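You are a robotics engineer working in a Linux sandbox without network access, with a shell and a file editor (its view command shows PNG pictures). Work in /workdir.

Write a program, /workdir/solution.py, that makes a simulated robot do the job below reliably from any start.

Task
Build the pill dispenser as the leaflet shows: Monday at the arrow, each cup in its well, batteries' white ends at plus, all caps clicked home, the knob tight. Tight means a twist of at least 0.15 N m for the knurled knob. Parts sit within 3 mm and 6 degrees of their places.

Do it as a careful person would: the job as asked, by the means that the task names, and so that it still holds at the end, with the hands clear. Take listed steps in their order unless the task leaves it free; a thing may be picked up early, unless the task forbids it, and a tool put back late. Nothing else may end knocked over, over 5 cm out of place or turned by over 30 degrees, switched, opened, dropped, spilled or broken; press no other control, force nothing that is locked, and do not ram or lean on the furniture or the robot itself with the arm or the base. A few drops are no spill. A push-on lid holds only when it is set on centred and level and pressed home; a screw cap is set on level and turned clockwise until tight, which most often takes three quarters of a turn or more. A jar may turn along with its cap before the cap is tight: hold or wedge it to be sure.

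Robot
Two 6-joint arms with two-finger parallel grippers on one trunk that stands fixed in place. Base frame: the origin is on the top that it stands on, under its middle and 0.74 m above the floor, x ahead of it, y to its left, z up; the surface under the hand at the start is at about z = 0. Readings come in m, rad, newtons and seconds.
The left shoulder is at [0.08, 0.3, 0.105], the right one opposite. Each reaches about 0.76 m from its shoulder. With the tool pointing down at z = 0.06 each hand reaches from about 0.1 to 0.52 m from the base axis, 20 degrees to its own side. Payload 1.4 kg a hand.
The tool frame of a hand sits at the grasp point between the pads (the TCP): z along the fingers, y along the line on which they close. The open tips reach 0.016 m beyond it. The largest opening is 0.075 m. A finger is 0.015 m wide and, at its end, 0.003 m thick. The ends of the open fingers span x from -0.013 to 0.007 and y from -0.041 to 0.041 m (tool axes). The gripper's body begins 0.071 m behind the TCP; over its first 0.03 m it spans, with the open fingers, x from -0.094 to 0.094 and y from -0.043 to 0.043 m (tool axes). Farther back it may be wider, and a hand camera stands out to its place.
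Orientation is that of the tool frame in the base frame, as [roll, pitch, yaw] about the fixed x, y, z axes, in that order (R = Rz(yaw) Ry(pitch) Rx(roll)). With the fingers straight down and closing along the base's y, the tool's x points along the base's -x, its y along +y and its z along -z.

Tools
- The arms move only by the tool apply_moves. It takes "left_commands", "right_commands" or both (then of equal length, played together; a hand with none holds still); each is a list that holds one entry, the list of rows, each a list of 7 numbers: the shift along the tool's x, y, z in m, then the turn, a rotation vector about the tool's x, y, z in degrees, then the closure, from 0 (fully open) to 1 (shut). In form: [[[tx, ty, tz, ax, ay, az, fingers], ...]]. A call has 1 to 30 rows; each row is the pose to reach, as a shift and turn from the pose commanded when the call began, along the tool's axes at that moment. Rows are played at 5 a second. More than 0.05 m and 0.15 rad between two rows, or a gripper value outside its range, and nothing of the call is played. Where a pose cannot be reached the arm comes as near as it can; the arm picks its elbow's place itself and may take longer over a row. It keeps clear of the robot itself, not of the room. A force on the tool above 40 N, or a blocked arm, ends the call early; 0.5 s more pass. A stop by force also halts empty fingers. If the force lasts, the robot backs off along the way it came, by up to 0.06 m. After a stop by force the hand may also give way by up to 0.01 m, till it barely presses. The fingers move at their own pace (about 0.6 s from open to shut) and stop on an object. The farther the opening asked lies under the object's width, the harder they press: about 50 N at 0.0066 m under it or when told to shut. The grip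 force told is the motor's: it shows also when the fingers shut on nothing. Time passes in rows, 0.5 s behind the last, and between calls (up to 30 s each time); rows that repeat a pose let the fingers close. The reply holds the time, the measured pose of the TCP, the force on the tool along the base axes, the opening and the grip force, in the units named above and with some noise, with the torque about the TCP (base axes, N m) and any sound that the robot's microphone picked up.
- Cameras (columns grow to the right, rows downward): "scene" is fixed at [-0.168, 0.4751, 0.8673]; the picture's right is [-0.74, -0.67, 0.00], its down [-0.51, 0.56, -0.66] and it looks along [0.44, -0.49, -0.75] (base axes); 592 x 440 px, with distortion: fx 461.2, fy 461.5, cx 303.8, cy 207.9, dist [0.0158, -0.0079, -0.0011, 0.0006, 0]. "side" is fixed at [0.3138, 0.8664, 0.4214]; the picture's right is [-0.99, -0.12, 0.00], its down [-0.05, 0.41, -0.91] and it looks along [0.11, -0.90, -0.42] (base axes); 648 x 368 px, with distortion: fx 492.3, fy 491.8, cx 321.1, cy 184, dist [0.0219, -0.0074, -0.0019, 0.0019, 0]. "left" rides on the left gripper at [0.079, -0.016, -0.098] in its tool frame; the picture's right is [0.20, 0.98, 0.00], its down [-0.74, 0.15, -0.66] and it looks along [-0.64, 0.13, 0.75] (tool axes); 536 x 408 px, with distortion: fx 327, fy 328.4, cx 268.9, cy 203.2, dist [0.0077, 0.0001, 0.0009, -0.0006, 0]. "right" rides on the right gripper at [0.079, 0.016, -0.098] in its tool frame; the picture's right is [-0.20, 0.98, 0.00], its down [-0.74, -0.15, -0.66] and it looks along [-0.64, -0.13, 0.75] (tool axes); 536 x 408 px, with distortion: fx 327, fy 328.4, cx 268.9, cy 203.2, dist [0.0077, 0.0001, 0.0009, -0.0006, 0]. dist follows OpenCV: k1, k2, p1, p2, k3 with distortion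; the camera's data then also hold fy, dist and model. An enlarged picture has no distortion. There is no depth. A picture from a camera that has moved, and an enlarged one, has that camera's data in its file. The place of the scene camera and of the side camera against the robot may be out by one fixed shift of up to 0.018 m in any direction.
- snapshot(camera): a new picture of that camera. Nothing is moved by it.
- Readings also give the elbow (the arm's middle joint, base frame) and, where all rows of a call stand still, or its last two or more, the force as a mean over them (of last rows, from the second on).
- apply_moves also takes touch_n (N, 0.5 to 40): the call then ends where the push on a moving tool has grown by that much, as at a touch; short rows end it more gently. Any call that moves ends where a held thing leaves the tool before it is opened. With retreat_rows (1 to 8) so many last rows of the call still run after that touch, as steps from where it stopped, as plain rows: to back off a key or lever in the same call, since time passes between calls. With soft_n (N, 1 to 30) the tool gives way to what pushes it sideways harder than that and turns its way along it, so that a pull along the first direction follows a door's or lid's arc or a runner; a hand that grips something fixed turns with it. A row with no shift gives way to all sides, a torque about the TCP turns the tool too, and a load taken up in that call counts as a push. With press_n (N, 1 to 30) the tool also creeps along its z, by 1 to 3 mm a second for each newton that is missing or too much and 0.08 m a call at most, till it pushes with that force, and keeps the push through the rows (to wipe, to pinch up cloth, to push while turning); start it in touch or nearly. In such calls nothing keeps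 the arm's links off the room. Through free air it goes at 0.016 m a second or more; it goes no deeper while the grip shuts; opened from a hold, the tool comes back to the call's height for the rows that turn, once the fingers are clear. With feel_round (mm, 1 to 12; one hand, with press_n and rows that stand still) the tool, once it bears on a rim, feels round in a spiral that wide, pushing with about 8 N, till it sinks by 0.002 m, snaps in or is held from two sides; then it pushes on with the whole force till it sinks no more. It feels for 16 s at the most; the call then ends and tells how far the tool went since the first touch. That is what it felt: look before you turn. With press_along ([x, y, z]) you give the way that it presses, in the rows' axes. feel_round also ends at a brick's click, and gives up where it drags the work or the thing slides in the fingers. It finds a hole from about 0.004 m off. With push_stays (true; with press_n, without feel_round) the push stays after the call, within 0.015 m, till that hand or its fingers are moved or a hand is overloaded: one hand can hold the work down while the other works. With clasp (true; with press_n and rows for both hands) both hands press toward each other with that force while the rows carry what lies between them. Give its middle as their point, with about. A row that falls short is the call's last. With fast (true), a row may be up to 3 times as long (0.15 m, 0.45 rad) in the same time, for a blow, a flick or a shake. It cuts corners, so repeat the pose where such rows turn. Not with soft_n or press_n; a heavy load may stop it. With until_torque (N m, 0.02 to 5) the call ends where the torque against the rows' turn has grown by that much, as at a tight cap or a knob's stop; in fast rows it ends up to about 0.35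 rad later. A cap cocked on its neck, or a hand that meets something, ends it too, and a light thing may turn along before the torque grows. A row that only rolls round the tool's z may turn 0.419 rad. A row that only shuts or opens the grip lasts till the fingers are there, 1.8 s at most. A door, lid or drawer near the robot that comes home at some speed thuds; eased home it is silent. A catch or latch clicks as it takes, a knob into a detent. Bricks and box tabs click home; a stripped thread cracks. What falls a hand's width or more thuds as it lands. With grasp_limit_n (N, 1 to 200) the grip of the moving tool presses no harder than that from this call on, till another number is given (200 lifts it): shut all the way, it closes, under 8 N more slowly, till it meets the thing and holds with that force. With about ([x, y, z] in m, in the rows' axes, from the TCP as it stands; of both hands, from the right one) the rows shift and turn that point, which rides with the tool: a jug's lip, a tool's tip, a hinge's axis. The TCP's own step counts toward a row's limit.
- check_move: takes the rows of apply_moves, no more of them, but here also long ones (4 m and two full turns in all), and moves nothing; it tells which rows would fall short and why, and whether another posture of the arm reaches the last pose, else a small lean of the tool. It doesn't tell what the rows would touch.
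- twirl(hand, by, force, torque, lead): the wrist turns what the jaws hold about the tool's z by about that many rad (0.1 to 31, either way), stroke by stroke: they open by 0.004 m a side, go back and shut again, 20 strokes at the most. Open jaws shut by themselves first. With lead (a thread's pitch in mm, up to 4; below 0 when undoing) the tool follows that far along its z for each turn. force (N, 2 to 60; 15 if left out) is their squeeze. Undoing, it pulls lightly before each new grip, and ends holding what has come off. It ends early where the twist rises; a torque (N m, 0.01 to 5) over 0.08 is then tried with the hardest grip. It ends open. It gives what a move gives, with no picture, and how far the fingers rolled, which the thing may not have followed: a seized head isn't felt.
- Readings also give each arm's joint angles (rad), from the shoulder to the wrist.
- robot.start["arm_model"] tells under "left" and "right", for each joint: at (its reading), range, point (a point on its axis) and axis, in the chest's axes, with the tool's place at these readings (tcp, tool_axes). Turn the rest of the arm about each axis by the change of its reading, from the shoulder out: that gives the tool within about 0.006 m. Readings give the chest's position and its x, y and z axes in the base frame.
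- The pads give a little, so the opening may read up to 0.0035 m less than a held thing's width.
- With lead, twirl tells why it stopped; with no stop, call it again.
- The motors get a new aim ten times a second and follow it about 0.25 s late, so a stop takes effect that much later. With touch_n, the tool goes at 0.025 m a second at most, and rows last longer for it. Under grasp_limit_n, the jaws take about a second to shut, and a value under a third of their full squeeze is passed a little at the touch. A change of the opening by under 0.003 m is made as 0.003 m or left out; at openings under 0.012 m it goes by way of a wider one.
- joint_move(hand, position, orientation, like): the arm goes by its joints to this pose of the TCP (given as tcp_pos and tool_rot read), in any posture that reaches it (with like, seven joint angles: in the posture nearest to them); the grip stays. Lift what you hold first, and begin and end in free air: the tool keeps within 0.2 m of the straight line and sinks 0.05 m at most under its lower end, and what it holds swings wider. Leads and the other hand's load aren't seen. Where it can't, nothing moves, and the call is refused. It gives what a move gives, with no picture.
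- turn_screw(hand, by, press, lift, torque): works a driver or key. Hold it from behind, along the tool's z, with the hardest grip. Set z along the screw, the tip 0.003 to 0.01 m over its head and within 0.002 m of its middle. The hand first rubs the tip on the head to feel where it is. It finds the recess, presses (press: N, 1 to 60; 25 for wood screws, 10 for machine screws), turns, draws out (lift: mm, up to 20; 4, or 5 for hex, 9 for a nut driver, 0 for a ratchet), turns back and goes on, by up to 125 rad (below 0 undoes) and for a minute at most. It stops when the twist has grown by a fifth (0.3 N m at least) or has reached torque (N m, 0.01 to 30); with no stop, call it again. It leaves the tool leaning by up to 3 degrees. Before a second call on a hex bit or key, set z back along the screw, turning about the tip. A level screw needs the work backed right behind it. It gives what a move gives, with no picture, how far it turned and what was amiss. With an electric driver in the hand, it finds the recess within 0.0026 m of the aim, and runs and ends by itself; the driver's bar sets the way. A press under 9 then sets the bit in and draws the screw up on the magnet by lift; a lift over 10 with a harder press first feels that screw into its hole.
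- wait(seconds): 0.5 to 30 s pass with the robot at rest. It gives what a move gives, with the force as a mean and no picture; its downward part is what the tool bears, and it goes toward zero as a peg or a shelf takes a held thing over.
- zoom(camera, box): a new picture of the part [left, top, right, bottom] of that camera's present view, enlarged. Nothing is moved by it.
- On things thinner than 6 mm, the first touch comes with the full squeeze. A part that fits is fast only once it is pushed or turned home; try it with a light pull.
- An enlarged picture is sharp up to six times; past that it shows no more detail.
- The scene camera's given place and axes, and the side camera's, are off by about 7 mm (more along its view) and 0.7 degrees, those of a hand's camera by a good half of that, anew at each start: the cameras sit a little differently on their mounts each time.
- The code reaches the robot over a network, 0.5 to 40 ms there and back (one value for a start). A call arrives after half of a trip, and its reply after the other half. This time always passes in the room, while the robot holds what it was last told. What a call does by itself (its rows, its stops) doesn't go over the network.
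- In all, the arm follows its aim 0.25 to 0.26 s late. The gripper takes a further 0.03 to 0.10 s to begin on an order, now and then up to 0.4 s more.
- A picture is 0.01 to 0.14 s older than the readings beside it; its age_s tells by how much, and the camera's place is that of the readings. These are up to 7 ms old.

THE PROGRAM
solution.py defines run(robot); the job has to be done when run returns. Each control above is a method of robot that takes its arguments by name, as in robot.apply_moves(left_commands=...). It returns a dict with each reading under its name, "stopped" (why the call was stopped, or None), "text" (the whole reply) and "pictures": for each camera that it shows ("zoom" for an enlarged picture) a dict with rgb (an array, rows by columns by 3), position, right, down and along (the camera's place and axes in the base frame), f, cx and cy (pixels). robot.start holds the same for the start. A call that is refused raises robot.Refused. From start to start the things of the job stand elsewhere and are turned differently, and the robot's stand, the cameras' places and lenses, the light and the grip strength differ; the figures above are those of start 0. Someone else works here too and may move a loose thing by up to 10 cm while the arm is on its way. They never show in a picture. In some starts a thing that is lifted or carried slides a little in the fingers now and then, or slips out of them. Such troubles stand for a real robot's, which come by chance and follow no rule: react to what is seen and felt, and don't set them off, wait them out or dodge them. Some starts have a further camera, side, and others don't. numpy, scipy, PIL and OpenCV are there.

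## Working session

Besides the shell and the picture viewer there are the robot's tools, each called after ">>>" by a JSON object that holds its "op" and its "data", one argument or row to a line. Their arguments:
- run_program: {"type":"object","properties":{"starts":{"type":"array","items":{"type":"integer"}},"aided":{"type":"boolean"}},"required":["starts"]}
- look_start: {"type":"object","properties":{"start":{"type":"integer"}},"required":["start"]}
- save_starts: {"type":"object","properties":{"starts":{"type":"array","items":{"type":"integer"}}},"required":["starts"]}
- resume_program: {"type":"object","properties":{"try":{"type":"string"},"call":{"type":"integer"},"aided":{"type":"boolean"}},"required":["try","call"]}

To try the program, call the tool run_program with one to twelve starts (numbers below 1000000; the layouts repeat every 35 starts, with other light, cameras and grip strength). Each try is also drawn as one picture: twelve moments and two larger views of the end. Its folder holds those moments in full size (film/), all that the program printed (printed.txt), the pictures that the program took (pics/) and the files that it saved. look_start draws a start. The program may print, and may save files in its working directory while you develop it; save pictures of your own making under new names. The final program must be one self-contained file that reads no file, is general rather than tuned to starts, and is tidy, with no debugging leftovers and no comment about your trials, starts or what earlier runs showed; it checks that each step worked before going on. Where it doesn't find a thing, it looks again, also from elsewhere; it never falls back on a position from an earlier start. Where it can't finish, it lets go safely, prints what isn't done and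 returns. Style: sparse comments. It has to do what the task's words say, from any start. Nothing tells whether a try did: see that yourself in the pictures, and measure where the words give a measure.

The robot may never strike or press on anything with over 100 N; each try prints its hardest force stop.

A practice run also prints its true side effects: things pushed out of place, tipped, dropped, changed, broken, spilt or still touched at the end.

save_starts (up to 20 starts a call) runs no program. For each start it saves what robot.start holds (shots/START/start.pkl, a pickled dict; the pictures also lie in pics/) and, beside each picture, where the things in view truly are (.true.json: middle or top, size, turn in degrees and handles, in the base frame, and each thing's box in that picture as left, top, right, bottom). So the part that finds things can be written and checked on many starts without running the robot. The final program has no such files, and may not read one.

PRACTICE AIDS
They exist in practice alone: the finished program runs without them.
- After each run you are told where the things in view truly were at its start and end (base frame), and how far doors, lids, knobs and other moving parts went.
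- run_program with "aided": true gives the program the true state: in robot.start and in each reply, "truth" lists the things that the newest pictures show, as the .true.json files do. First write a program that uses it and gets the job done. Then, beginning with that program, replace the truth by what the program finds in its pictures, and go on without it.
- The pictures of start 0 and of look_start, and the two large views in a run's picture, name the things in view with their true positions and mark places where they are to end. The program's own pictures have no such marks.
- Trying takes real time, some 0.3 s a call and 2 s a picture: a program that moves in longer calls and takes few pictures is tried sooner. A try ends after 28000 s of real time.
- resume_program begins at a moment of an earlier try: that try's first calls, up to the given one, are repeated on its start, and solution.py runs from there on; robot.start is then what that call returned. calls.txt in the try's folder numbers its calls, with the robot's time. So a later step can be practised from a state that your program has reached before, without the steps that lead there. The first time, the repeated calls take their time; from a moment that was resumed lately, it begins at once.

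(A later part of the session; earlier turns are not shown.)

```bash
cd /workdir; cat src/60_plan.py
```

```text
# ---------------------------------------------------------------- planning

YAWS = np.arange(36) * 10 * DEG
TILTS = np.array([-36, -28, -20, -10, 0, 6, 12, 20, 28, 36, 44, 52]) * DEG
PINCH = np.array([0, 0, 0.011])  # where the pads meet a part, in the tool frame
MARGIN = 0.02
HOVER = 0.045
SPINDLE = 0.1


def grasps(part):
    """Poses of the tool on a part, by yaw and tilt."""
    G = tool((0, 0, 0), YAWS[:, None], TILTS)
    height = part.tip + 5 * MM + 3 * MM * abs(np.sin(TILTS))
    return shift(z=height) @ G @ shift(*-PINCH)


def opening(part, spare=22 * MM):
    return min(part.width + (min(spare, 11 * MM) if part.carrier else spare), OPEN)


def makeshift_grasps(part):
    """Yields grips that only do for moving a part: poses of the tool, their costs, the opening and the width held."""
    sides = [(90, part.width, part.length), (0, part.length, part.width)] if part.ways else [(0, part.width, part.width)]
    for (side, width, length), skew in itertools.product(sides, (0, -10, 10, -20, 20, -40, 40) if part.ways else (0,)):
        slope, reach = np.tan(abs(skew) * DEG), length / 2 - 8 * MM
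        gap = width * np.hypot(1, slope) + 12 * MM * slope + 11 * MM
        if gap > OPEN + MM or width / 2 * slope > length / 2 - 2 * MM:
            continue
        yaws = side * DEG + np.array([0, np.pi]) if part.ways else YAWS
        offsets = (0, -reach, reach) if part.length > part.width and reach > 0 else (0,)
        leans = np.array([0, -1, 1]) * min(15 * DEG, 9 * MM / gap) * (part.radius < 0.06)
        yaw, offset, tilt, lean = (a.ravel() for a in np.meshgrid(yaws, offsets, TILTS, leans))
        height = np.maximum(part.tip, (gap / 2 + 3 * MM) * abs(lean)) + 5 * MM + 3 * MM * abs(np.sin(tilt))
        G = flat(0, 0, yaw, height) @ tool(vector(offset, 0, 0), skew * DEG, tilt) @ frame(rx(lean)) @ shift(*-PINCH)
        yield G, 0.4 * slope + 8 * abs(offset) + abs(lean) + tilt ** 2, min(gap, OPEN), width


class Planner:
    """Knows where things are, and finds grips, views and ways that keep clear of them."""

    def __init__(self, robot):
        self.robot = robot
        self.arms = [Arm(robot, 'left'), Arm(robot, 'right')]
        self.base, self.parts = leaflet_steps()
        self.cover, self.washer, self.knob = self.parts[-4:-1]
        self.stand = self.washer.carrier = washer_stand()
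        self.bench, self.room = None, MOUNTINGS
        self.random = np.random.default_rng(0)

    def other(self, arm):
        return self.arms[arm is self.arms[0]]

    def holder(self, part):
        return next((arm for arm in self.arms if arm.load is part), None)

    def things(self, without=()):
        """The solids of all that is known to stand on the table."""
        left_out = [*without, *(arm.load for arm in self.arms if arm.load)]
        known = [p for p in [self.base, self.stand, *self.parts] if p.pose is not None and not p.on(*left_out)]
        return [solid for part in known for solid in placed(part.solids, part.pose)]

    def whole(self, part):
        """The solids of a part and of all that is on it."""
        if part is self.washer.carrier:
            return part.solids + placed(self.washer.solids, shift(z=STAND))
        return part.solids + [s for p in self.parts if p.home and p.host is part for s in placed(self.whole(p), p.place)]

    def obstacles(self, without=()):
        return self.room + self.things(without)

    def headroom(self, arm, q):
        """How far the hand and its load are above the heights at which moved things might stand."""
        centres, radii = arm.balls(q, OPEN, self.load_balls(arm))
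        spindle = 0 if self.base.place is None else norm((centres - self.base.pose[:3, 3])[..., :2]) - radii
        return (centres[..., 2] - radii - np.clip(SPINDLE + 0.11 - spindle, 0.06, SPINDLE + 0.005)).min(-1)

    def clearance(self, arm, q, gap, solids, load=None, other=None, berth=0.022):
        """The least distance of an arm and its load from the solids, itself and the other arm."""
        centres, radii = arm.balls(q, gap, load)
        least = distance_to(solids, centres, 0.09) - radii
        least[..., -9] = 1
        least[..., BULK] = np.minimum(least, centres[..., 2] - radii)[..., BULK]
        other_arm = self.other(arm)
        far, sizes = other_arm.balls(other_arm.q if other is None else other, OPEN)
        if abs(far[:, 1] - centres[..., 1].mean()).min() < 0.7:
            apart = np.sqrt(np.maximum((centres ** 2).sum(-1)[..., None] + (far ** 2).sum(-1) - 2 * centres @ far.T, 0))
            least = np.minimum(least, (apart - sizes).min(-1) - radii - berth)
        own = norm(centres[..., :-9, None, :] - centres[..., None, -9:-7, :]).min(-1) - radii[:-9] - 0.03
        return np.minimum(least.min(-1), own.min(-1))

    @staticmethod
    def load_balls(arm):
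        return None if arm.load is None else np.c_[apply(arm.grip, arm.load.balls[:, :3]), arm.load.balls[:, 3]]

    def route(self, arm, goal, gap):
        """Corners, in joint space, of a short way to the goal."""
        ends = np.array([arm.aim, goal])
        clear = partial(self.clearance, arm, gap=gap, solids=self.obstacles() + BERTH, load=self.load_balls(arm))
        end_poses, end_room, end_height = arm.pose_at(ends), clear(ends), self.headroom(arm, ends)

        def passable(a, b):
            q = arm.rows_to(b, a, step=0.015)
            away = arm.pose_at(q)[:, None, :3, 3] - end_poses[:, :3, 3]
            high = self.headroom(arm, q) >= np.minimum((end_height + 0.7 * norm(away[..., :2])).min(1) - 0.012, 0)
            return (high.all() and np.isfinite(arm.reluctance(arm.pose_at(q[norm(away[:, 0]) > 0.02]))).all()
                    and (clear(q) >= np.minimum((end_room + 0.2 * norm(away)).min(1), MARGIN) - 3 * MM).all())

        if passable(*ends):
            return [goal]
        lifts = np.array([[0, 0, 0, 0, 0, 0], [0, 0, -0.1, 0, 0, 0], [0, 0, -0.2, 0, 0, 0], [0, -0.1, -0.1, 0, 0, 0]])
        raised = arm.joints_for(shift(z=np.array([0, 0.02, 0.04, 0.07])[:, None]) @ end_poses)
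        raised = (raised[..., None, :] + lifts).reshape(-1, 6)[2 * len(lifts):]
        folded = vector(np.linspace(ends[0, 0], goal[0], 3)[:, None], [-0.2, -0.55], [1.7, 1.9], 1.35, np.pi / 2, 0)
        for boldness in (0.3, 0.6, 1.0, 1.4, 1.8):
            share = np.clip(self.random.uniform(-0.4, 1.4, (500, 1)), 0, 1)
            q = ends[0] + share * (goal - ends[0]) + self.random.normal(0, boldness, (500, 6)) * [0.15, 0.3, 0.3, 0.25, 0.06, 0.3]
            q = np.r_[raised, folded.reshape(-1, 6), q]
            q = q[(arm.room(q) > 0.04) & (skeleton(arm.side, q)[1][:, 2, 2] < -0.5)]
            nodes = np.r_[ends, q[(clear(q) > 0.75 * MARGIN) & (self.headroom(arm, q) > 0)][:70]]
            lengths = norm((nodes[:, None] - nodes) * [1, 1, 1, 0.8, 0.8, 0.3]) + 0.1
            lengths[0, 1] = lengths[1, 0] = np.inf
            tried = set()
            for _ in range(150):
                before = shortest_path(lengths, indices=0, return_predecessors=True)[1]
                way = [1]
                while way[-1] > 0:
                    way.append(before[way[-1]])
                if way[-1] < 0:
                    break
                for a, b in zip(way, way[1:]):
                    if (a, b) not in tried and not passable(nodes[b], nodes[a]):
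                        lengths[a, b] = lengths[b, a] = np.inf
                        break
                    tried.add((a, b))
                else:
                    return nodes[way[-2::-1]]
        raise NoWay('no clear way')

    def above(self, arm, T, least, gap):
        """The lowest pose over T, at least that far up, that has headroom; else the best that the arm reaches."""
        heights = least + np.arange(-4, 12) * 0.008
        poses = shift(z=heights) @ T
        q = arm.joints_for(poses)
        fine = (arm.room(q) > 0.03) & np.isfinite(arm.reluctance(poses))
        if not fine.any():
            raise NoWay('out of reach')
        heights, poses, q = heights[fine], poses[fine], q[fine]
        clear = self.clearance(arm, q, gap, self.obstacles() + BERTH, self.load_balls(arm))
        merit = 10 * np.minimum(heights, least) + 4 * np.minimum(clear, 0.004) + np.minimum(self.headroom(arm, q), 0.004)
        return poses[merit.argmax()]

    def travel(self, arm, T, gap=None):
        for _ in range(5):
            corners = [arm.aim, *self.route(arm, arm.joints_for(T), max(arm.gap, gap or 0))]
            rows = np.concatenate([[*arm.rows_to(b, a), b] for a, b in zip(corners, corners[1:])])
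            checked = rows[np.unique(np.linspace(0, len(rows) - 1, 30).round().astype(int))]
            refused = [row for row in arm.refusals(checked, gap) if row >= min(2, len(checked) - 1)]
            if not refused:
                arm.play(rows, gap)
                if arm.cut_short:
                    raise Trouble('stopped on the way')
                return
            arm.shunned.append((arm.pose_at(checked[refused[0]]), np.inf))
        raise NoWay('no way past the robot itself')

    def rest_pose(self, arm):
        """Folded, and turned as far from the work as the room allows."""
        heading = arm.side * np.arange(0 if self.bench is None else 70, -21, -10) * DEG
        T = tool(arm.foot + vector(0.25 * np.cos(heading), 0.25 * np.sin(heading), 0.17), heading, 15 * DEG)
        room = self.clearance(arm, arm.joints_for(T), OPEN, self.room)
        return T[np.argmax(np.minimum(room, 0.03))]

    def rest(self, arm):
        T = self.rest_pose(arm)
        if norm(between(arm.pose, T)[:3]) > 0.03:
            self.travel(arm, T)

    def give_way(self, arm):
        self.rest(self.other(arm))

    def effort(self, arm, T, lift, gap, solids, berth=0.022):
        """How awkward it is to come down from `lift` to each of the poses T; inf where the arm can't."""
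        q = arm.joints_for(shift(z=np.array([0, 0.4, 1])[:, None] * lift) @ T.reshape(-1, 4, 4))
        room, cost = arm.room(q).min(0), np.full(q.shape[1], np.inf)
        ok = np.flatnonzero(room > 0.045)
        if len(ok):
            other = self.other(arm)
            clear = self.clearance(arm, q[:, ok], gap, solids, None, other.joints_for(self.rest_pose(other)), berth).min(0)
            centres, radii = arm.balls(q[:, ok], gap)
            near = (distance_to(BERTH, centres, 0.08) - radii)[..., :-9].min((0, 2))
            cramp = np.maximum(q[0, ok, 2] - 2.0, 0) + 25 * np.maximum(0.015 - near, 0)
            cost[ok] = np.where(clear > 0, 0.06 / room[ok] + 0.003 / (abs(clear) + 0.002) + cramp, np.inf)
        return cost.reshape(T.shape[:-2]) + arm.reluctance(T)

    def permits(self, arm, T, lift, gap):
        """Asks the robot whether it would come down to T and push there; a pose that it refuses is shunned."""
        q = arm.joints_for(shift(z=np.array([1, 0.66, 0.33, 0]) * lift) @ T)
        rows = np.r_[np.linspace(arm.aim, q[0], 20), q[1:], q[-1:] + arm.give(q[-1], 3)]
        if max(arm.refusals(rows, gap), default=0) < 19:
            return True
        arm.shunned.append((T, np.inf))
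        return False

    def grip_costs(self, part, pose, lift, spare):
        """Costs by arm, yaw and tilt of holding the part at this pose."""
        costs = np.full((2, len(YAWS), len(TILTS)), np.inf)
        yaws = np.arange(9, 45, 36 // (part.ways or 36)) % 36
        T, solids = pose @ grasps(part)[yaws], self.obstacles([part])
        for k, arm in enumerate(self.arms):
            costs[k, yaws] = self.effort(arm, T, lift, opening(part, spare), solids) + 2.5 * (TILTS - 4 * DEG) ** 2
        return costs

    @staticmethod
    def lift_over(part):
        """How far above its seat a part has to come in."""
        threaded = not part.seat[:2, 3].any()
        return SPINDLE + 0.014 - part.seat[2, 3] if threaded else HOVER

    @staticmethod
    def seat_grip(part, seat):
        """Where the part is let go: fingers that reach below it can't bring it all the way down."""
        return seat @ shift(z=max(2 * MM - part.tip, 0))

    def seat_costs(self, part):
        costs = self.grip_costs(part, self.seat_grip(part, part.host.pose @ part.seat), self.lift_over(part), 8 * MM)
        return np.max([np.roll(costs, k, 1) for k in range(-3, 4)], 0) if part is self.knob else costs

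    def free_spots(self, part):
        """Places on the table where the part can be put down for a new grip, the roomiest near its seat first."""
        spots = vector(*np.meshgrid(np.arange(0.12, 0.5, 0.025), np.arange(-0.6, 0.6, 0.025)), 0.006).reshape(-1, 3)
        room = distance_to(self.obstacles([part]) + BERTH, spots, part.radius + 0.06) - part.radius
        cost = norm(spots - part.host.pose[:3, 3]) + 0.5 * norm(spots - part.pose[:3, 3]) - 4 * room
        chosen = []
        for spot in spots[np.argsort(cost)][room[np.argsort(cost)] > 0.018]:
            if all(norm(spot - earlier) > 0.06 for earlier in chosen):
                chosen.append(spot)
        return chosen[:16]

    def cheapest_move(self, part):
        """The arm, its grip and where the part goes: onto its seat if one grip will do, else onto a free spot."""
        holder = self.holder(part)
        if holder:
            taking = np.full((2, len(YAWS), len(TILTS)), np.inf)
            taking[holder.choice] = 0
        else:
            taking = self.grip_costs(part, part.pose, HOVER, 22 * MM)
        placing = self.seat_costs(part)
        steps = np.arange(0, 36, 36 // (part.turns or 36))
        turned = np.array([np.roll(placing, -k, 1) for k in steps])
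        total = taking + turned
        k, arm, yaw, tilt = np.unravel_index(total.argmin(), total.shape)
        best = total.min(), arm, yaw, tilt, part.seat @ flat(0, 0, YAWS[steps[k]]), True
        if best[0] > 2.6 and part is not self.washer:
            later = turned.min(0)
            turns = np.arange(0, 9 if part.ways == 4 else 36, 3 if part.ways else 36)
            for spot, turn in itertools.product(self.free_spots(part), turns):
                pose = flat(spot[0], spot[1], YAWS[turn])
                there = self.grip_costs(part, pose, HOVER, 22 * MM)
                for k in range(1 if part.ways else 36):
                    rolled = np.roll(there, -k, 1)
                    total = taking + rolled + (rolled + later).min() + 1.0
                    if total.min() < best[0]:
                        best = (total.min(), *np.unravel_index(total.argmin(), total.shape), pose @ flat(0, 0, YAWS[k]), False)
        cost, *choice, target, final = best
        if not np.isfinite(cost):
            raise NoWay('no grip reaches the ' + part.name)
        return tuple(choice), target, final

    def next_move(self, part):
        """The cheapest move that the robot permits: the arm, where the part goes and whether that is its seat."""
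        for _ in range(40):
            choice, target, final = self.cheapest_move(part)
            arm, G, gap = self.arms[choice[0]], grasps(part)[choice[1:]], opening(part)
            self.give_way(arm)
            end, lift = (self.seat_grip(part, part.host.pose @ target), self.lift_over(part)) if final else (target, HOVER)
            if (arm.load or self.permits(arm, part.pose @ G, HOVER, gap)) and self.permits(arm, end @ G, lift, gap):
                arm.choice = choice
                return arm, target, final
        raise NoWay('no grip reaches the ' + part.name)

    def makeshift_move(self, part):
        """The arm, the grip, its opening and its width for a part that lies too near the robot for a proper grip."""
        solids, options = [solid for solid in self.obstacles([part]) if solid not in FEET], []
        for arm, (G, costs, gap, width) in itertools.product(self.arms, makeshift_grasps(part)):
            costs = costs + self.effort(arm, part.pose @ G, 0.03, gap, solids, -0.01)
            options += [(cost, arm, pose, gap, width) for cost, pose in zip(costs, G) if np.isfinite(cost)]
        first = min(options, key=lambda option: option[0], default=[0, None])[1]
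        for _, arm, G, gap, width in sorted(options, key=lambda option: (option[1] is not first, option[0]))[:400]:
            self.give_way(arm)
            if self.permits(arm, part.pose @ G, 0.03, gap):
                return arm, G, gap, width
        raise NoWay('no grip reaches the ' + part.name)

    def resting_place(self, arm):
        """A pose on the table in which the arm can put its load down as it holds it."""
        part = arm.load
        spots = np.array(self.free_spots(part))
        poses = flat(spots[:, :1], spots[:, 1:2], YAWS)
        costs = self.effort(arm, poses @ inv(arm.grip), HOVER, opening(part), self.obstacles() + BERTH)
        costs += 0.05 * np.arange(len(spots))[:, None]
        if not np.isfinite(costs).any():
            raise NoWay('no place to put the ' + part.name + ' down')
        return poses[np.unravel_index(costs.argmin(), costs.shape)]

    def viewpoints(self, arm, point, distances, tilts=(-15, 0, 10, 20, 30), leans=(0,)):
        """Poses of the tool from which its camera looks at the point, and their costs."""
        yaw, tilt, lean, distance = (a.ravel() for a in np.meshgrid(np.arange(-100, 101, 20), tilts, leans, distances))
        T = tool((0, 0, 0), arm.heading(point) + yaw * DEG, tilt * DEG) @ frame(rx(lean * DEG))
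        camera = T @ arm.mount()
        T[:, :3, 3] = point - camera[:, :3, 3] - distance[:, None] * (camera[:, :3, :3] @ unit(np.array([0, -0.3, 1])))
        q = arm.joints_for(T)
        keep = (arm.room(q) > 0.06) & (abs(q[:, 0]) < 1.9) & (T[:, 0, 3] > 0.06)
        T, q, distance = T[keep], q[keep], distance[keep]
        if not len(T):
            return T, distance
        other = self.other(arm)
        keep = self.clearance(arm, q, OPEN, self.obstacles() + BERTH, self.load_balls(arm),
                              other.joints_for(self.rest_pose(other))) > MARGIN
        keep &= (self.headroom(arm, q) > 0) & np.isfinite(arm.reluctance(T))
        slant = 1 - unit(apply(T, arm.mount()[:3, 3]) - point)[:, 2]
        return T[keep], (5 * distance + 2 * slant + 0.05 / arm.room(q))[keep]
```

```bash
cd /workdir; cat src/75_search.py
```

```text
SURE, LIKELY = 0.5, 0.33


class Searcher(Watcher):
    """Finds things whose place is not known."""

    def __init__(self, robot):
        super().__init__(robot)
        self.lost = set()
        self.fixed_cameras = {camera: picture['rgb'].shape[1::-1] for camera, picture in robot.start['pictures'].items()
                              if camera in ('scene', 'side')}

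    def overview(self, camera):
        """A picture from a fixed camera."""
        reply = self.robot.zoom(camera=camera, box=[0, 0, *self.fixed_cameras[camera]])
        return self.without_arms(View(reply['pictures']['zoom']))

    def find_bench(self, view):
        """Places the bench by its leaflet, with slack for the fixed camera's error."""
        poses = flat(*np.meshgrid([0.42, 0.52, 0.62], np.arange(-0.5, 0.51, 0.1))).reshape(-1, 4, 4)
        fits = [Fit([view], LEAFLET, T, leeway(T, T, [30, 30, 0.2], [0.1, 0.1, 3]) + leeway(T, view.T, [5] * 3, [0.5] * 3),
                    reach=10) for _, T in slide(view, LEAFLET, poses, 0.08, keep=6)]
        best = max(fits, key=lambda fit: fit.score * np.sqrt(fit.count), default=None)
        if best is not None and best.score > 0.45:
            self.bench = levelled(best.T)
            self.room = MOUNTINGS + placed(BENCH, self.bench)
            self.room += [solid for y in (-0.03, 0.03) for solid in placed(LEAFLET, self.bench @ shift(-0.035, y))]

    def refit_bench(self):
        views = [view for view in self.past_views() if len(Edges(view, LEAFLET, self.bench)) > 25]
        doubt, T = leeway(self.bench, self.bench, [20, 20, 0.5], [0.05, 0.05, 2]), self.bench
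        for reach in (24, 16, 8):
            fit = Fit(views, LEAFLET, self.bench, doubt, reach=reach, start=T)
            T = fit.T
        if fit.score > 0.35:
            self.bench = levelled(T)
            self.room = MOUNTINGS + placed(BENCH, self.bench)

    def past_views(self):
        for arm, view in self.album:
            view.hand = arm.pose_at(view.q)
            view.T = view.hand @ arm.mount()
            yield view

    def table(self):
        """Points of the table on which parts may lie, and how likely each is to hold one."""
        grid = vector(*np.meshgrid(np.arange(-0.53, 0.15, 0.03), np.arange(-0.52, 0.57, 0.03)), 0.015).reshape(-1, 3)
        cells = apply(self.bench, grid)
        inner = (abs(grid[:, :2] - [-0.2, 0.02]) < [0.26, 0.47]).all(1)
        free = distance_to(MOUNTINGS + placed(BENCH, self.bench), cells, 0.01) > 0
        return cells[free], np.where(inner, 1.0, 0.25)[free]

    def shown(self, view, cells):
        """Which cells a view shows well."""
        sight_lines = cells + np.linspace(0.05, 0.6, 12)[:, None, None] * (view.eye - cells)
        free = distance_to(MOUNTINGS + placed(LEAFLET, self.bench), sight_lines, 0.02).min(0) > 0.005
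        return free & self.in_sight(view, apply(inv(view.T), cells), view.eye - cells) & view.shows(view.pixel(cells), 0)

    @staticmethod
    def in_sight(lens, local, away):
        share = (lens.f * local[..., :2] / np.maximum(local[..., 2:], 1e-3) + lens.centre) / lens.size
        beside_fingers = abs(share[..., 0] - 0.5) > 0.9 * (share[..., 1] - 0.25)
        return (abs(share - 0.5) < 0.44).all(-1) & beside_fingers & (norm(away) < 0.55) & (unit(away)[..., 2] > 0.5)

    def sweep(self, cells, weights):
        """Yields views from the free hands, each time of the weightiest cells that have not been seen yet."""
        closeness = np.exp(-(norm(cells[:, None] - cells) / 0.12) ** 2)
        arm = self.album[-1][0] if self.album else None
        while weights.sum() > 1:
            aim = (closeness @ weights * (weights > 0)).argmax()
            options = []
            for seer in (seer for seer in self.arms if seer.load is None):
                T, cost = self.viewpoints(seer, cells[aim], (0.25, 0.32, 0.4, 0.5), (-30, -15, 0, 15), (-20, 0, 20))
                if len(T):
                    camera = T @ seer.mount()
                    seen = self.in_sight(Camera(seer.lens, np.eye(4)), apply(inv(camera), cells), camera[:, None, :3, 3] - cells)
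                    cost = 0.3 * cost - seen @ weights / (closeness[aim] @ weights) + 0.15 * self.random.random(len(T))
                    options.append((cost.min() + 0.4 * (seer is not arm), seer, T[cost.argmin()]))
            weights = weights * (1 - 0.7 * closeness[aim])
            if options:
                _, arm, T = min(options, key=lambda option: option[0])
                try:
                    self.give_way(arm)
                    self.travel(arm, T, 0.004)
                except NoWay:
                    continue
                view = self.without_arms(arm.view())
                self.album.append((arm, view))
                weights = weights * ~self.shown(view, cells)
                yield view

    def examine(self, view, part, point):
        """Tries the part with its patch at that point; returns how well it fits, and its pose."""
        _, radius, middle = part.patch
        count = int(min(1500 * part.radius, 35) / part.turns) + 1 if part.turns else 1
        poses = flat(*point[:2], np.arange(count) / count * 2 * np.pi / max(part.turns, 1)) @ shift(*-middle[:2])
        solids, around, finds = self.whole(part), self.things([part]), [(0.0, None)]
        for vote, T in slide(view, solids, poses, 0.65 * radius, around, 2):
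            if vote > 0.15:
                doubt = leeway(T, T, [8, 8, 0.2], [0.1, 0.1, 6 * bool(part.turns) + 0.01])
                fit = Fit([view], solids, T, doubt + leeway(T, view.T, [1] * 3, [0.3] * 3), around, 6)
                whole = view.shows(view.pixel(apply(fit.T, part.corners))).mean()
                finds.append((fit.score * min(whole / 0.85, 1) * colour_match(view, part, fit.T), levelled(fit.T)))
        return max(finds, key=lambda find: find[0])

    def plausible(self, view, points, middle):
        """Whether these points are on free table, and nothing known stands between the camera and `middle`."""
        sight_line = middle + np.linspace(0.003, 0.3, 100)[:, None] * unit(view.eye - middle)
        points, solids = points * [1, 1, 0] + UP * 2 * MM, MOUNTINGS + placed(BENCH, self.bench) + self.things()
        on_bench = (abs(apply(inv(self.bench), middle)[:2] - [-0.2, 0.02]) < [0.38, 0.62]).all()
        return on_bench and (distance_to(solids, np.r_[points, sight_line], 0.01) > 0).all()

    def allot(self, finds, parts):
        """Shares the sites of the finds out among the parts so that they fit best in all; returns the least score."""
        sites, best = [], {}
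        for score, name, T, view in sorted(finds, key=lambda find: -find[0]):
            part = next((part for part in parts if part.name == name), None)
            if part and self.plausible(view, apply(T, 0.7 * part.balls[:, :3]), apply(T, part.patch[2])):
                near = [k for k, site in enumerate(sites) if norm(site - T[:2, 3]) < 0.028]
                sites += [] if near else [T[:2, 3]]
                best.setdefault((near[0] if near else len(sites) - 1, name), (score, T))
        table = np.array([[best.get((k, part.name), [0])[0] for k in range(len(sites) + len(parts))] for part in parts])
        rows, columns = linear_sum_assignment(table, maximize=True)
        for part, k in zip(parts, columns):
            part.place = best.get((k, part.name), (0, None))[1]
        return table[rows, columns].min()

    def spot(self, views, parts):
        """Looks for these parts in one view after the other; those that aren't found are left without a place."""
        groups = [[part for part in parts if (part.radius > 0.06) == large] for large in (True, False)]
        finds = []
        for view in views:
            least = 1
            for part in parts:
                part.place = None
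            for group in filter(None, groups):
                for name, part in {part.name: part for part in group}.items():
                    settled = [apply(T, part.patch[2]) for score, other, T, _ in finds if other == name and score > 0.65]
                    points = [p for p in patches(view, part.patch, 8) if self.plausible(view, p[None], p)
                              and all(norm(p - earlier) > 1.2 * part.patch[1] for earlier in settled)]
                    for point in points[:3] if part.radius < 0.06 or not settled else []:
                        score, T = self.examine(view, part, point)
                        finds += [(score, name, T, view)] * int(score > LIKELY)
                least = min(least, self.allot(finds, group))
            if least > SURE:
                break

    def find(self, part):
        """Looks for one part, first round its last place; failing that, for all loose parts afresh."""
        cells, weights = self.table()
        near = 0 if part.place is None else norm(cells - part.place[:3, 3]) < 0.12 + part.radius / 2
        overviews = map(self.overview, self.fixed_cameras if part is self.base else ())
        self.spot(itertools.chain(overviews, self.sweep(cells, 0.1 * weights + near)), [part])
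        if part.place is None and part is not self.base:
            self.spot(self.sweep(cells, weights), self.loose_parts())
        if part.place is None:
            raise Trouble(f'the {part.name} is not to be found')

    def locate(self, part):
        """Finds the base and the part again where either was missed."""
        for thing in (self.base, part.carrier or part):
            if thing in self.lost or thing.place is None:
                if thing is self.washer:
                    thing.tip = -1.5 * MM  # off its stand, it is pinched with the fingertips on the table
                self.find(thing)
                self.lost.discard(thing)
                if thing is self.base:
                    self.inspect(thing)

    def loose_parts(self):
        return [part.carrier or part for part in self.parts if not part.home and not self.holder(part)]

    def survey(self):
        """Finds the bench and the base, learns the arms' errors there, and finds the parts."""
        for camera in [*self.fixed_cameras] * 2:
            if self.bench is None:
                self.find_bench(self.overview(camera))
            for arm in self.arms:
                self.rest(arm)
        if self.bench is None:
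            raise Trouble('the leaflet is not to be found')
        self.find(self.base)
        for arm in self.arms:
            self.calibrate(arm, self.base, 6)
        views, (cells, weights) = list(self.past_views()), self.table()
        for view in views:
            weights = weights * (1 - 0.7 * self.shown(view, cells))
        self.spot(itertools.chain(views, self.sweep(cells, weights)), self.loose_parts())
        self.refit_bench()
```

```bash
cd /workdir; cat src/80_job.py; cat dev/hooks.py dev/trace.py dev/x9.py
```

```text
# ---------------------------------------------------------------- the job

TIGHT = 0.25
PITCH = 1.25 * MM
TRIES = 9


class Handler(Searcher):
    """Picks parts up and puts them down."""

    def __init__(self, robot):
        super().__init__(robot)
        self.aimed = None  # the arm that is at work and the pose that it makes for

    def lower(self, arm, T, heights, free=False):
        """Steps down through these heights above T; tells whether it got through them untouched."""
        for height in heights:
            short = arm.glide(shift(z=height) @ T, free=free)
            if free and short[2] < -5 * MM and not arm.cut_short:
                short = arm.glide(shift(z=height - 2 * MM) @ T, free=True) + 2 * MM
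            if arm.cut_short or short[2] < (-5 if free else -3.2) * MM:
                return False
        return True

    def approach(self, arm, T, height):
        """Comes down through free air to that height above T."""
        start = (arm.pose - T)[2, 3] - height
        steps = np.r_[np.arange(start, 0.018, -0.025), [step for step in (0.009, 0.004) if step < start - MM], 0] + height
        if not self.lower(arm, T, steps, free=True):
            raise Trouble('something is in the way')

    @staticmethod
    def centre(arm, T, heights, tolerance):
        """Sinks in small steps, which keep the joints from sticking, till the tool is right over T."""
        for height in heights:
            miss = norm(arm.glide(shift(z=height) @ T, free=True)[:2])
            if miss < tolerance:
                break
        if miss > 4 * MM:
            raise Trouble("the hand doesn't get to its place")

    def rise(self, arm, least):
        """Goes straight up or, where the arm can't, lifts its shoulder."""
        try:
            arm.glide(self.above(arm, arm.pose, least, arm.gap))
        except NoWay:
            arm.play(arm.rows_to(arm.q - [0, least / norm((arm.pose[:3, 3] - arm.foot)[:2]), 0, 0, 0, 0]))

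    def sight_part(self, arm, part, mm, height):
        """Looks at a part that is to be gripped; returns its pose as this arm has to reckon with it."""
        thing = self.base if part.home else part.carrier or part
        guess = shift(z=height) @ thing.pose
        view = arm.view(thing.hull(guess, 3 * mm * MM + 4 * MM))
        degrees = 0.01 if not thing.turns else 1 if part is self.cover else mm
        fit = self.refit(arm, [view], thing, guess, mm, degrees, min(mm, 3))
        if fit.score < 0.28:
            raise Lost(thing)
        thing.place = levelled(fit.T, thing.place[2, 3])
        return shift(z=(fit.T - thing.place)[2, 3]) @ part.pose

    @staticmethod
    def shut(arm, part, width, slack=2.5 * MM):
        arm.play([arm.q])
        arm.set_gap(0, grasp_limit_n=part.squeeze)
        if abs(arm.gap - width + 1.2 * MM) > slack:
            raise Trouble('missed the ' + part.name)

    @staticmethod
    def squared(part, pose, hand):
        """The pose that a part takes when the pads have turned it to face them."""
        axis, pinch = hand[:3, 1], shift(*apply(hand, PINCH))
        sides = np.r_[pose[:3, :2].T, -pose[:3, :2].T] if part.ways else unit(axis[None] * [1, 1, 0])
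        turn = np.cross(sides[(sides @ axis).argmax()], axis)
        return nudged(pinch, np.r_[0, 0, 0, unit(turn) * np.arcsin(norm(turn))]) @ inv(pinch) @ pose

    def grasp(self, arm, part, makeshift=None):
        G, gap, width = makeshift or (grasps(part)[arm.choice[1:]], opening(part), part.width)
        self.aimed = arm, part.pose @ G
        self.travel(arm, self.above(arm, part.pose @ G, HOVER, gap), gap)
        pose = self.sight_part(arm, part, 6, 0)
        self.approach(arm, pose @ G, min(part.height - part.tip, 0.016) + 0.004)
        pose = self.sight_part(arm, part, 2.1, (pose - part.pose)[2, 3])
        self.approach(arm, pose @ G, 1.5 * MM)
        self.centre(arm, pose @ G, np.array([1, 0.5, 0]) * MM, 1 * MM)
        self.shut(arm, part, width, (5 if makeshift else 2.5) * MM)
        view = arm.view(part.hull(pose, 0.02 if makeshift else 0.008))
        if makeshift:
            pose = self.squared(part, pose, view.hand)
        pose = shift(*-(inv(view.hand) @ pose)[1, 3] * view.hand[:3, 1]) @ pose
        degrees = 0.01 if not part.turns else 0.7 if part is self.cover else 2
        fit = self.refit(arm, [view], part, pose, 2 if makeshift else 0.3, degrees, 0.3)
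        arm.load, arm.grip, part.carrier = part, inv(view.hand) @ fit.T, None

    def put_down(self, arm, pose):
        part, T = arm.load, pose @ inv(arm.grip)
        self.travel(arm, self.above(arm, T, HOVER, arm.gap))
        self.sight_grip(arm, arm.view(part.hull(arm.pose @ arm.grip, 0.012)))
        T = pose @ inv(arm.grip)
        self.approach(arm, T, 0.01)
        self.lower(arm, T, np.arange(7.5, -13, -2.5) * MM)
        part.place = levelled(arm.pose @ arm.grip)
        self.let_go(arm, 22 * MM)

    def let_go(self, arm, spare):
        arm.play([arm.q])
        arm.load = None
        arm.set_gap(min(arm.gap + 1 * MM + spare, OPEN))
        self.rise(arm, HOVER)

    def take_anyhow(self, part):
        """Takes a part, or keeps it, in a grip that only does for moving it to a better place."""
        arm = self.holder(part)
        if not arm:
            arm, *makeshift = self.makeshift_move(part)
            self.grasp(arm, part, makeshift)
        arm.choice = None
        self.rise(arm, HOVER)

    def fetch(self, part):
        """Takes a part in a grip that also does for its seat; returns the arm and the part's place on its host."""
        for _ in range(5):
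            arm = self.holder(part)
            if arm and arm.choice is None:
                self.put_down(arm, self.resting_place(arm))
            if part is self.cover and not self.holder(part):
                self.inspect(part)
            try:
                arm, target, final = self.next_move(part)
            except NoWay:
                if part is self.washer:
                    raise
                self.take_anyhow(part)
                continue
            if arm.load is None:
                self.grasp(arm, part)
                self.rise(arm, HOVER)
            if final:
                return arm, target
            self.put_down(arm, target)
        raise Trouble('no grip brings the ' + part.name + ' to its seat')

    def back_off(self):
        """Lifts both hands clear of what they were at."""
        for arm in self.arms:
            if arm.load and arm.load.home:
                arm.load = None
            if self.headroom(arm, arm.q) < 0:
                arm.play([arm.q], None if arm.load or arm.gap < 5 * MM else min(arm.gap + 8 * MM, OPEN))
                self.rise(arm, HOVER)


class Job(Handler):
    """Puts the parts together."""

    def sight_host(self, arm, views, host, guess, mm):
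        """Fits what a part is built onto; returns its pose as this arm has to reckon with it."""
        fit = self.refit(arm, views, host, guess, mm, 1.5 if host is self.base else 3, 3 if mm > 2 else 1)
        if fit.count < 40:
            return guess
        if fit.score < 0.25:
            raise Lost(self.base)
        if host is not self.base:
            play = (4.5 if host is not self.cover else 1) * DEG
            host.place = host.seat @ flat(0, 0, np.clip(yaw_of(inv(self.base.pose) @ fit.T), -play, play))
        self.base.place = levelled(fit.T if host is self.base else fit.T @ inv(host.place))
        return fit.T

    def sight_seat(self, arm, target, seat, mm):
        """Looks at the held part and its host; returns the seat's pose."""
        part = arm.load
        both = np.r_[part.hull(seat, 0.02), part.hull(arm.pose @ arm.grip, 0.005)]
        views = [arm.view()] + ([arm.view(both)] if part.radius < 0.05 else [])
        self.sight_grip(arm, views[-1])
        return self.sight_host(arm, views, part.host, levelled(seat, seat[2, 3]) @ inv(target), mm) @ target

    def insert(self, arm, target):
        """Brings the held part down into its seat; returns the seat's pose."""
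        part = arm.load
        seat = part.host.pose @ target
        self.aimed = arm, self.seat_grip(part, seat) @ grasps(part)[arm.choice[1:]]
        self.travel(arm, self.above(arm, seat @ inv(arm.grip), self.lift_over(part), arm.gap))
        seat = self.sight_seat(arm, target, seat, 4)
        # What a single camera misjudges is distance, so later tries go nearer and farther.
        for farther in np.array([0, 0, 1.8, -1.8, 3.5, -3.5]) * MM:
            self.approach(arm, seat @ inv(arm.grip), part.entry + 0.004)
            seat = self.sight_seat(arm, target, seat, 1.5)
            T = shift(*farther * unit(arm.pose[:2, 0])) @ seat @ inv(arm.grip)
            self.centre(arm, T, np.array([3, 2.5, 2, 1.5]) * MM + part.entry, 0.55 * MM)
            self.lower(arm, T, np.arange(part.entry - 1 * MM, part.proud - 7 * MM, -2.5 * MM))
            if part is self.cover and self.height_over(arm, seat) < 9 * MM:
                self.wiggle(arm, seat)
            if self.is_seated(arm, seat):
                seat = self.sight_seat(arm, target, seat, 1)
                if self.is_seated(arm, seat) and (not part.snaps or self.snap(arm)):
                    return seat
            arm.glide(shift(z=part.entry + 0.012) @ T)
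        raise Trouble('the ' + part.name + " doesn't go in")

    def wiggle(self, arm, seat):
        """Turns the held part to and fro under a light push, so that its tab drops between the keys."""
        for turns in ((0, 4), (4, -4), (-4, 0)):
            height = self.height_over(arm, seat) - 1 * MM
            arm.follow(seat @ flat(0, 0, np.linspace(*turns, 9) * DEG, height) @ inv(arm.grip), force=4)

    @staticmethod
    def height_over(arm, seat):
        return (inv(seat) @ arm.pose @ arm.grip)[2, 3]

    def is_seated(self, arm, seat):
        part, off = arm.load, (inv(seat) @ arm.pose @ arm.grip)[:3, 3]
        return norm(off[:2]) < 4.5 * MM and -6 * MM < off[2] < part.proud + (3.5 if part.snaps else 2.5) * MM

    def snap(self, arm):
        clicks = arm.clicks
        for force in (12, 18, 25, 32):
            arm.push(force)
            if arm.clicks > clicks:
                return True
        return False

    def stays(self, arm, part, seat):
        """Whether a part that was let go is seen in its seat, by this hand or in a second look."""
        fit = self.refit(arm, [arm.view(part.hull(seat, 0.02))], part, seat, 1.5, 2 if part.turns else 0.01, 1.5)
        if fit.score < 0.4 or norm(between(seat, fit.T)[:3]) > 4 * MM:
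            arm, view = self.look_at(part)
            seat = self.sight_host(arm, [view], self.base, self.base.pose, 4) @ inv(self.base.pose) @ part.pose
            fit = self.refit(arm, [view], part, seat, 1.5, 2 if part.turns else 0.01, 1.5)
        return fit.score > 0.3 and norm(between(seat, fit.T)[:3]) < 5 * MM

    def fit_in(self, part):
        if part.home:
            return
        self.locate(part)
        arm, target = self.fetch(part)
        seat = self.insert(arm, target)
        part.place, part.home = target, True
        if part is self.knob:
            part.place = target @ shift(z=part.proud)
            return
        self.let_go(arm, 8 * MM)
        if not part.snaps and not self.stays(arm, part, seat):
            part.place, part.home = levelled(seat), False
            raise Lost(part)

    def tighten(self, knob):
        """Turns the knob home stroke by stroke, about the stud whatever the tool's tilt, till it twice resists."""
        arm = self.holder(knob)
        if not arm:
            self.locate(knob)
            costs = self.seat_costs(knob)
            choice = np.unravel_index(costs.argmin(), costs.shape)
            arm = self.arms[choice[0]]
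            arm.choice = choice
            self.give_way(arm)
            self.grasp(arm, knob)
        gap, held = opening(knob, 12 * MM), arm.pose @ arm.grip
        proud, turns = (knob.place - knob.seat)[2, 3], np.arange(-12, 13) * 0.12
        poses = levelled(held, held[2, 3] - proud) @ flat(0, 0, turns) @ inv(arm.grip)
        fine = np.isfinite(self.effort(arm, shift(z=proud) @ poses, 0.02, gap, self.obstacles()))
        low, high = 13 - np.argmin(np.r_[fine[12::-1], False]), 11 + np.argmin(np.r_[fine[12:], False])
        poses, stroke, stops = poses[min(low, 10):max(high, 14) + 1], poses[min(low, 10):12], 0
        for _ in range(70):
            before = arm.pose
            arm.follow(shift(z=proud) @ stroke[::-1], force=3, until_torque=TIGHT)
            proud = max(proud - PITCH * abs(yaw_of(arm.pose @ inv(before))) / (2 * np.pi), 0)
            knob.place, stops = knob.seat @ shift(z=proud), stops + 1 if arm.stopped else 0
            if stops == 2:
                self.let_go(arm, 12 * MM)
                return
            at = abs(yaw_of(poses @ inv(arm.pose))).argmin()
            arm.play([arm.q])
            arm.set_gap(gap)
            arm.follow(shift(z=proud) @ poses[[*range(at, len(poses)), -1]], free=True)
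            self.shut(arm, knob, knob.width)
            stroke = poses[:-1]
        raise Trouble("the knob doesn't get tight")

    def persist(self, step, *parts):
        """Does a step, and where it fails tries again from fresh looks; returns the last trouble if all tries fail."""
        trouble = None
        for arm in self.arms:
            arm.shunned = []
        for attempt in range(TRIES):
            try:
                if trouble:
                    self.recover(trouble, regrip=attempt % 3 == 0)
                self.aimed = None
                return step(*parts)
            except (Trouble, self.robot.Refused, ValueError) as error:
                trouble = error
        return trouble

    def recover(self, trouble, regrip):
        if isinstance(trouble, Lost):
            self.lost.add(trouble.part)
        elif self.aimed:
            self.aimed[0].shunned.append((self.aimed[1], 0.5))
        self.back_off()
        for arm in self.arms:
            if regrip and arm.load is not self.washer:
                arm.choice = None

    def steps(self):
        """What is to be done, as (words, method, parts)."""
        yield 'find the parts', self.survey, ()
        for part in self.parts:
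            yield 'fit the ' + part.name, self.fit_in, (part,)
            if part is self.knob:
                yield 'tighten the knob', self.tighten, (part,)

    def stand_down(self):
        """Puts down what is still held and takes the hands away."""
        self.back_off()
        for arm in self.arms:
            if arm.load:
                self.give_way(arm)
                self.put_down(arm, self.resting_place(arm))
        for arm in self.arms:
            self.rest(arm)


def run(robot):
    job = Job(robot)
    steps = list(job.steps())
    for number, (_, step, parts) in enumerate(steps):
        if trouble := job.persist(step, *parts):
            print(f'Gave up, as {trouble}. Not done:', ', '.join(words for words, _, _ in steps[number:]))
            break
    if trouble := job.persist(job.stand_down):
        print(f'The hands are not clear, as {trouble}.')


# ================= DEV HOOKS
import pickle, time, os, sys, traceback
np.set_printoptions(precision=2, suppress=True, linewidth=200)
exec(open('/workdir/dev/truthmap.py').read())


class Spy:
    def __init__(s, robot):
        s.robot, s.start, s.Refused, s.n, s.truth, s.last, s.texts = robot, robot.start, robot.Refused, 0, robot.start.get('truth', []), robot.start, []
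    def __getattr__(s, name):
        f = getattr(s.robot, name)
        def call(**k):
            s.n += 1
            r = f(**k)
            if r.get('truth') and r.get('pictures'): s.truth = r['truth']
            if 't' in r: s.last = r
            extra = [l for l in r['text'].split('\n') if not any(l.startswith(p) for p in ('t:', 'left_', 'right_', 'chest', 'pictur', 'Pictur')) and 'joints allow' not in l]
            if name not in ('zoom', 'snapshot') and (name != 'check_move' or 'fall short' in r['text']) and any(e.strip() for e in extra): log('   [%d %s] %s' % (s.n, name, ' | '.join(e for e in extra if e.strip())[:400]))
            return r
        return call

LOG = open('log.txt', 'w')
def log(*a):
    print(*a, file=LOG, flush=True)

def true_of(job, part):
    c = [truth_pose(t) for p, t in truth_parts(job, job.robot.truth) if p.name == part.name]
    held = [a for a in job.arms if a.load is part]
    at = held[0].pose @ held[0].grip if held else part.pose
    return min(c, key=lambda T: norm(T[:3, 3] - at[:3, 3])) if c else None

def fmt(step): return '[%5.1f %5.1f %5.1f | %4.1f %4.1f %5.1f]' % (*(step[:3] / MM), *(step[3:] / DEG))

def draw(view, fits):
    im = view.rgb[:, :, ::-1].copy()
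    cs, _ = cv2.findContours(view.hidden, cv2.RETR_LIST, cv2.CHAIN_APPROX_SIMPLE); cv2.drawContours(im, cs, -1, (255, 128, 0), 1)
    for f in fits:
        for e in f.edges:
            if e.view is not view: continue
            for p, k in zip(view.pixel(apply(f.T, e.local)), e.misses(f.T, 1.5)[1]):
                cv2.circle(im, tuple(np.round(p * 16).astype(int)), 16, (0, 255, 0) if k > 0.4 else (255, 0, 255), -1, cv2.LINE_AA, 4)
    return im

def dump(job, name):
    st = dict(n=job.robot.n, sightings=job.sightings, marks=job.marks, bench=job.bench, room=[(s.__dict__) for s in job.room], cams=job.fixed_cameras, stand=job.stand.place, off_stand=job.washer.carrier is None,
              parts=[(p.place, p.home) for p in [job.base] + job.parts],
              arms=[{k: (job.parts.index(v) if isinstance(v, Part) else v) for k, v in a.__dict__.items() if k not in ('robot', 'finger_views')} for a in job.arms])
    pickle.dump(st, open('state_%s.pkl' % name, 'wb')); log('== state', name, 'call', job.robot.n, 't %.0f' % job.robot.last['t'])

def undump(job, path):
    st = pickle.load(open(path, 'rb')); job.bench = st['bench']; job.sightings, job.marks = st['sightings'], st['marks']; job.robot.n = st['n']
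    job.fixed_cameras = st.get('cams', {'scene': (592, 440)}); job.room = []; job.stand.place = st['stand']
    for d in st['room']:
        s = Solid.__new__(Solid); s.__dict__.update(d); job.room.append(s)
    for p, (a, b) in zip([job.base] + job.parts, st['parts']): p.place, p.home = a, b
    if job.washer.home or st.get('off_stand'): job.washer.carrier = None
    for a, d in zip(job.arms, st['arms']):
        a.__dict__.update(d); a.load = None if a.load is None else job.parts[a.load]

def stub_survey(job):
    set_truth(job, job.robot.truth)
    v = View(job.robot.start['pictures']['scene'])
    job.bench = flat(0.53, slide(v, LEAFLET, [flat(0.53, job.base.pose[1, 3])], 0.1)[0][1][1, 3])

T0 = time.time(); FITS = []
def force(job, arm): return np.array(job.robot.last[arm.hand + '_force'])
def wrap_method(cls, name, after=None, before=None):
    f = getattr(cls, name)
    def g(self, *a, **k):
        if before: before(self, *a, **k)
        r = f(self, *a, **k)
        if after: after(self, r, *a, **k)
        return r
    setattr(cls, name, g)

def snap(job, views, fit, tag):
    for v, k in zip(views, 'abcdefgh'): cv2.imwrite('fit_%03d%s_%s.jpg' % (job.robot.n, k, tag.replace(' ', '')), draw(v, [fit]))

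def true_step(job, part):
    a, b = true_of(job, part), true_of(job, part.host)
    return None if a is None or b is None else inv(b) @ a

def true_rel(job, part):
    a, b = true_of(job, part), true_of(job, part.host)
    return '' if a is None or b is None else 'TRUE ' + fmt(between(part.seat, inv(b) @ a))

def pack(v): return dict(pic={**v.picture, 'rgb': cv2.imencode('.jpg', v.rgb, [cv2.IMWRITE_JPEG_QUALITY, 96])[1]}, T=v.T, hand=v.hand, hidden=np.packbits(v.hidden))
def record(job, kind, arm, views, part, args, fit):
    with open('fits.pkl', 'ab') as f:
        pickle.dump(dict(kind=kind, n=job.robot.n, views=[pack(v) for v in views], part=([job.base] + job.parts).index(part) if part in [job.base] + job.parts else part.name, args=args, T=fit.T, score=fit.score, bench=job.bench, stand=job.stand.place, off_stand=job.washer.carrier is None, rel=None if part.host is None and arm.load is None else true_step(job, arm.load or part),
                         places=[(p.place, p.home) for p in [job.base] + job.parts], load=None if arm.load is None else job.parts.index(arm.load), grip=arm.grip), f)

def t_refit(job, fit, arm, views, part, guess, *a):
    log('  %d refit %s %.2f n %d' % (job.robot.n, part.name, fit.score, fit.count), fmt(between(guess, fit.T))); snap(job, views, fit, part.name)
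    record(job, 'refit', arm, views, part, (guess,) + a, fit)
def t_grip(job, fit, arm, view, mm, *a):
    log('  %d grip%s %.2f n %d' % (job.robot.n, ' loose' * (mm > 1), fit.score, fit.count), fmt(between(arm.grip, inv(view.hand) @ fit.T)), 'gap %.1f' % (arm.gap / MM)); snap(job, [view], fit, 'held' + 'loose' * (mm > 1))
    if mm < 1: record(job, 'grip', arm, [view], arm.load, (mm,) + a, fit)
wrap_method(Watcher, 'refit', t_refit); wrap_method(Watcher, 'refit_grip', t_grip)
wrap_method(Planner, 'next_move', lambda job, r, part: log('##', part.name, r[0].hand, 'tilt %.0f' % (TILTS[r[0].choice[2]] / DEG), 'shunned', len(r[0].shunned), 'final', r[2], 'call', job.robot.n, 't %.0f real %.0f cpu %.0f' % (job.robot.last['t'], time.time() - T0, time.process_time())))
wrap_method(Handler, 'grasp', lambda job, r, arm, part, m=None: log('  took: gap %.1f' % (arm.gap / MM), 'grip vs plan', fmt(between(inv(m[0] if m else grasps(part)[arm.choice[1:]]), arm.grip))))
wrap_method(Planner, 'makeshift_move', lambda job, r, part: log('## makeshift', part.name, r[0].hand, fmt(between(tool((0, 0, 0), yaw_of(r[1] @ frame(FLIP))), r[1])), 'yaw %.0f' % (yaw_of(r[1] @ frame(FLIP)) / DEG), r[2:], 'shunned', len(r[0].shunned), 'call', job.robot.n))
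wrap_method(Handler, 'put_down', lambda job, r, arm, pose: log('  put down at', pose[:2, 3], 'call', job.robot.n))
wrap_method(Job, 'stays', lambda job, r, *a: log('  stays', r))
wrap_method(Searcher, 'find', lambda job, r, part: log('  found', part.name, part.place[:2, 3], 'call', job.robot.n))
wrap_method(Job, 'sight_seat', lambda job, r, arm, *a: log('    seen rel', fmt(between(np.eye(4), inv(r) @ arm.pose @ arm.grip)), true_rel(job, arm.load)))
wrap_method(Handler, 'lower', lambda job, r, arm, T, h, free=False: log('  %d lower %s' % (job.robot.n, r), 'to %.1f' % (h[-1] / MM), fmt(between(T, arm.pose)), force(job, arm)))
_push = Arm.push
def push(arm, F):
    p = arm.pose; _push(arm, F); log('  push', F, fmt(between(p, arm.pose)))
Arm.push = push

def note_trouble(self, e, **k): log('!!', repr(e), '>'.join(x.name for x in traceback.extract_tb(e.__traceback__) if x.name != 'g'), 'call', self.robot.n)
wrap_method(Job, 'recover', before=note_trouble)
_follow = Arm.follow
def follow(arm, poses, **k):
    _follow(arm, poses, **k)
    if 'until_torque' in k: log('  stroke', arm.robot.n, len(poses), fmt(between(poses[-1], arm.pose)), (arm.aim - arm.q)[5] / DEG, arm.robot.last[arm.hand + '_torque'], arm.cut_short)
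Arm.follow = follow
_persist = Job.persist
def persist(job, step, *parts):
    if RESUME and step == job.survey:
        undump(job, RESUME); [a.take(job.robot.start) for a in job.arms]; return
    if parts and job.parts.index(parts[0]) not in WHICH: return
    r = _persist(job, step, *parts)
    if r: note_trouble(job, r); log('GAVE UP')
    elif step == job.survey: report(job); dump(job, 'survey')
    elif parts: log('  done', true_rel(job, parts[0])); dump(job, str(job.parts.index(parts[0])) + 't' * (step == job.tighten))
    return r
Job.persist = persist
_run = run
def run(robot):
    try: _run(Spy(robot))
    except Exception: log(traceback.format_exc()); print('CRASH')
    log('END real %.0f cpu %.0f' % (time.time() - T0, time.process_time()))
RESUME = None; WHICH = range(16)

def report(job):
    log('bench', job.bench[:2, 3] / MM, yaw_of(job.bench) / DEG, 'views', len(job.album), 'misfit', job.misfit.max(), len(job.marks))
    tr = truth_parts(job, job.robot.start.get('truth', []))
    for p in [job.base] + job.parts:
        c = [truth_pose(t) for q, t in tr if q.name == p.name]
        log('  ', p.name, None if p.pose is None else fmt(min((between(T, p.pose) for T in c), key=lambda d: norm(d[:3]))) if c else p.pose[:2, 3])
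```

```bash
cd /workdir; ls runs | tail -20; cat runs/031_start46/log.txt | cut -c1-250 | head -60; ls runs/031_start46 | head -40; cat dev/why.sh; du -sh runs; df -h /workdir | tail -1
```

```text
024_start6
024_start8
025_start12
026_start20
027_start15
028_start20
029_start19
030_start19
031_start35
031_start36
031_start39
031_start40
031_start41
031_start42
031_start44
031_start46
031_start48
031_start50
031_start52
031_start53
  found base [ 0.4  -0.42] call 8
!! ValueError('attempt to get argmin of an empty sequence') persist>survey>calibrate call 8
  found base [ 0.4  -0.42] call 9
!! ValueError('attempt to get argmin of an empty sequence') persist>survey>calibrate call 9
  found base [ 0.4  -0.42] call 10
!! ValueError('attempt to get argmin of an empty sequence') persist>survey>calibrate call 10
  found base [ 0.4  -0.42] call 11
!! ValueError('attempt to get argmin of an empty sequence') persist>survey>calibrate call 11
  found base [ 0.4  -0.42] call 12
!! ValueError('attempt to get argmin of an empty sequence') persist>survey>calibrate call 12
  found base [ 0.4  -0.42] call 13
!! ValueError('attempt to get argmin of an empty sequence') persist>survey>calibrate call 13
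  found base [ 0.4  -0.42] call 14
!! ValueError('attempt to get argmin of an empty sequence') persist>survey>calibrate call 14
  found base [ 0.4  -0.42] call 15
!! ValueError('attempt to get argmin of an empty sequence') persist>survey>calibrate call 15
  found base [ 0.4  -0.42] call 16
!! ValueError('attempt to get argmin of an empty sequence') persist>survey>calibrate call 16
GAVE UP
END real 89 cpu 27
calls.txt
film
film.png
log.txt
pics
printed.txt
solution.py
#!/bin/bash
# usage: why.sh RUNPREFIX
for d in /workdir/runs/$1_*; do echo "=== $(basename $d) $(grep -c '^== state' $d/log.txt) states"; grep "^!!" $d/log.txt | sed 's/persist>//; s/fit_in>//; s/ call [0-9]*//; s/>g>/>/g' | uniq -c | cut -c1-170; grep -A30 "^Traceback" $d/log.txt | grep -v "^ *\^\|^$" | tail -1 | cut -c1-150; done
3.2G	runs
/dev/vda        252G  4.9G   77G   6% /
```

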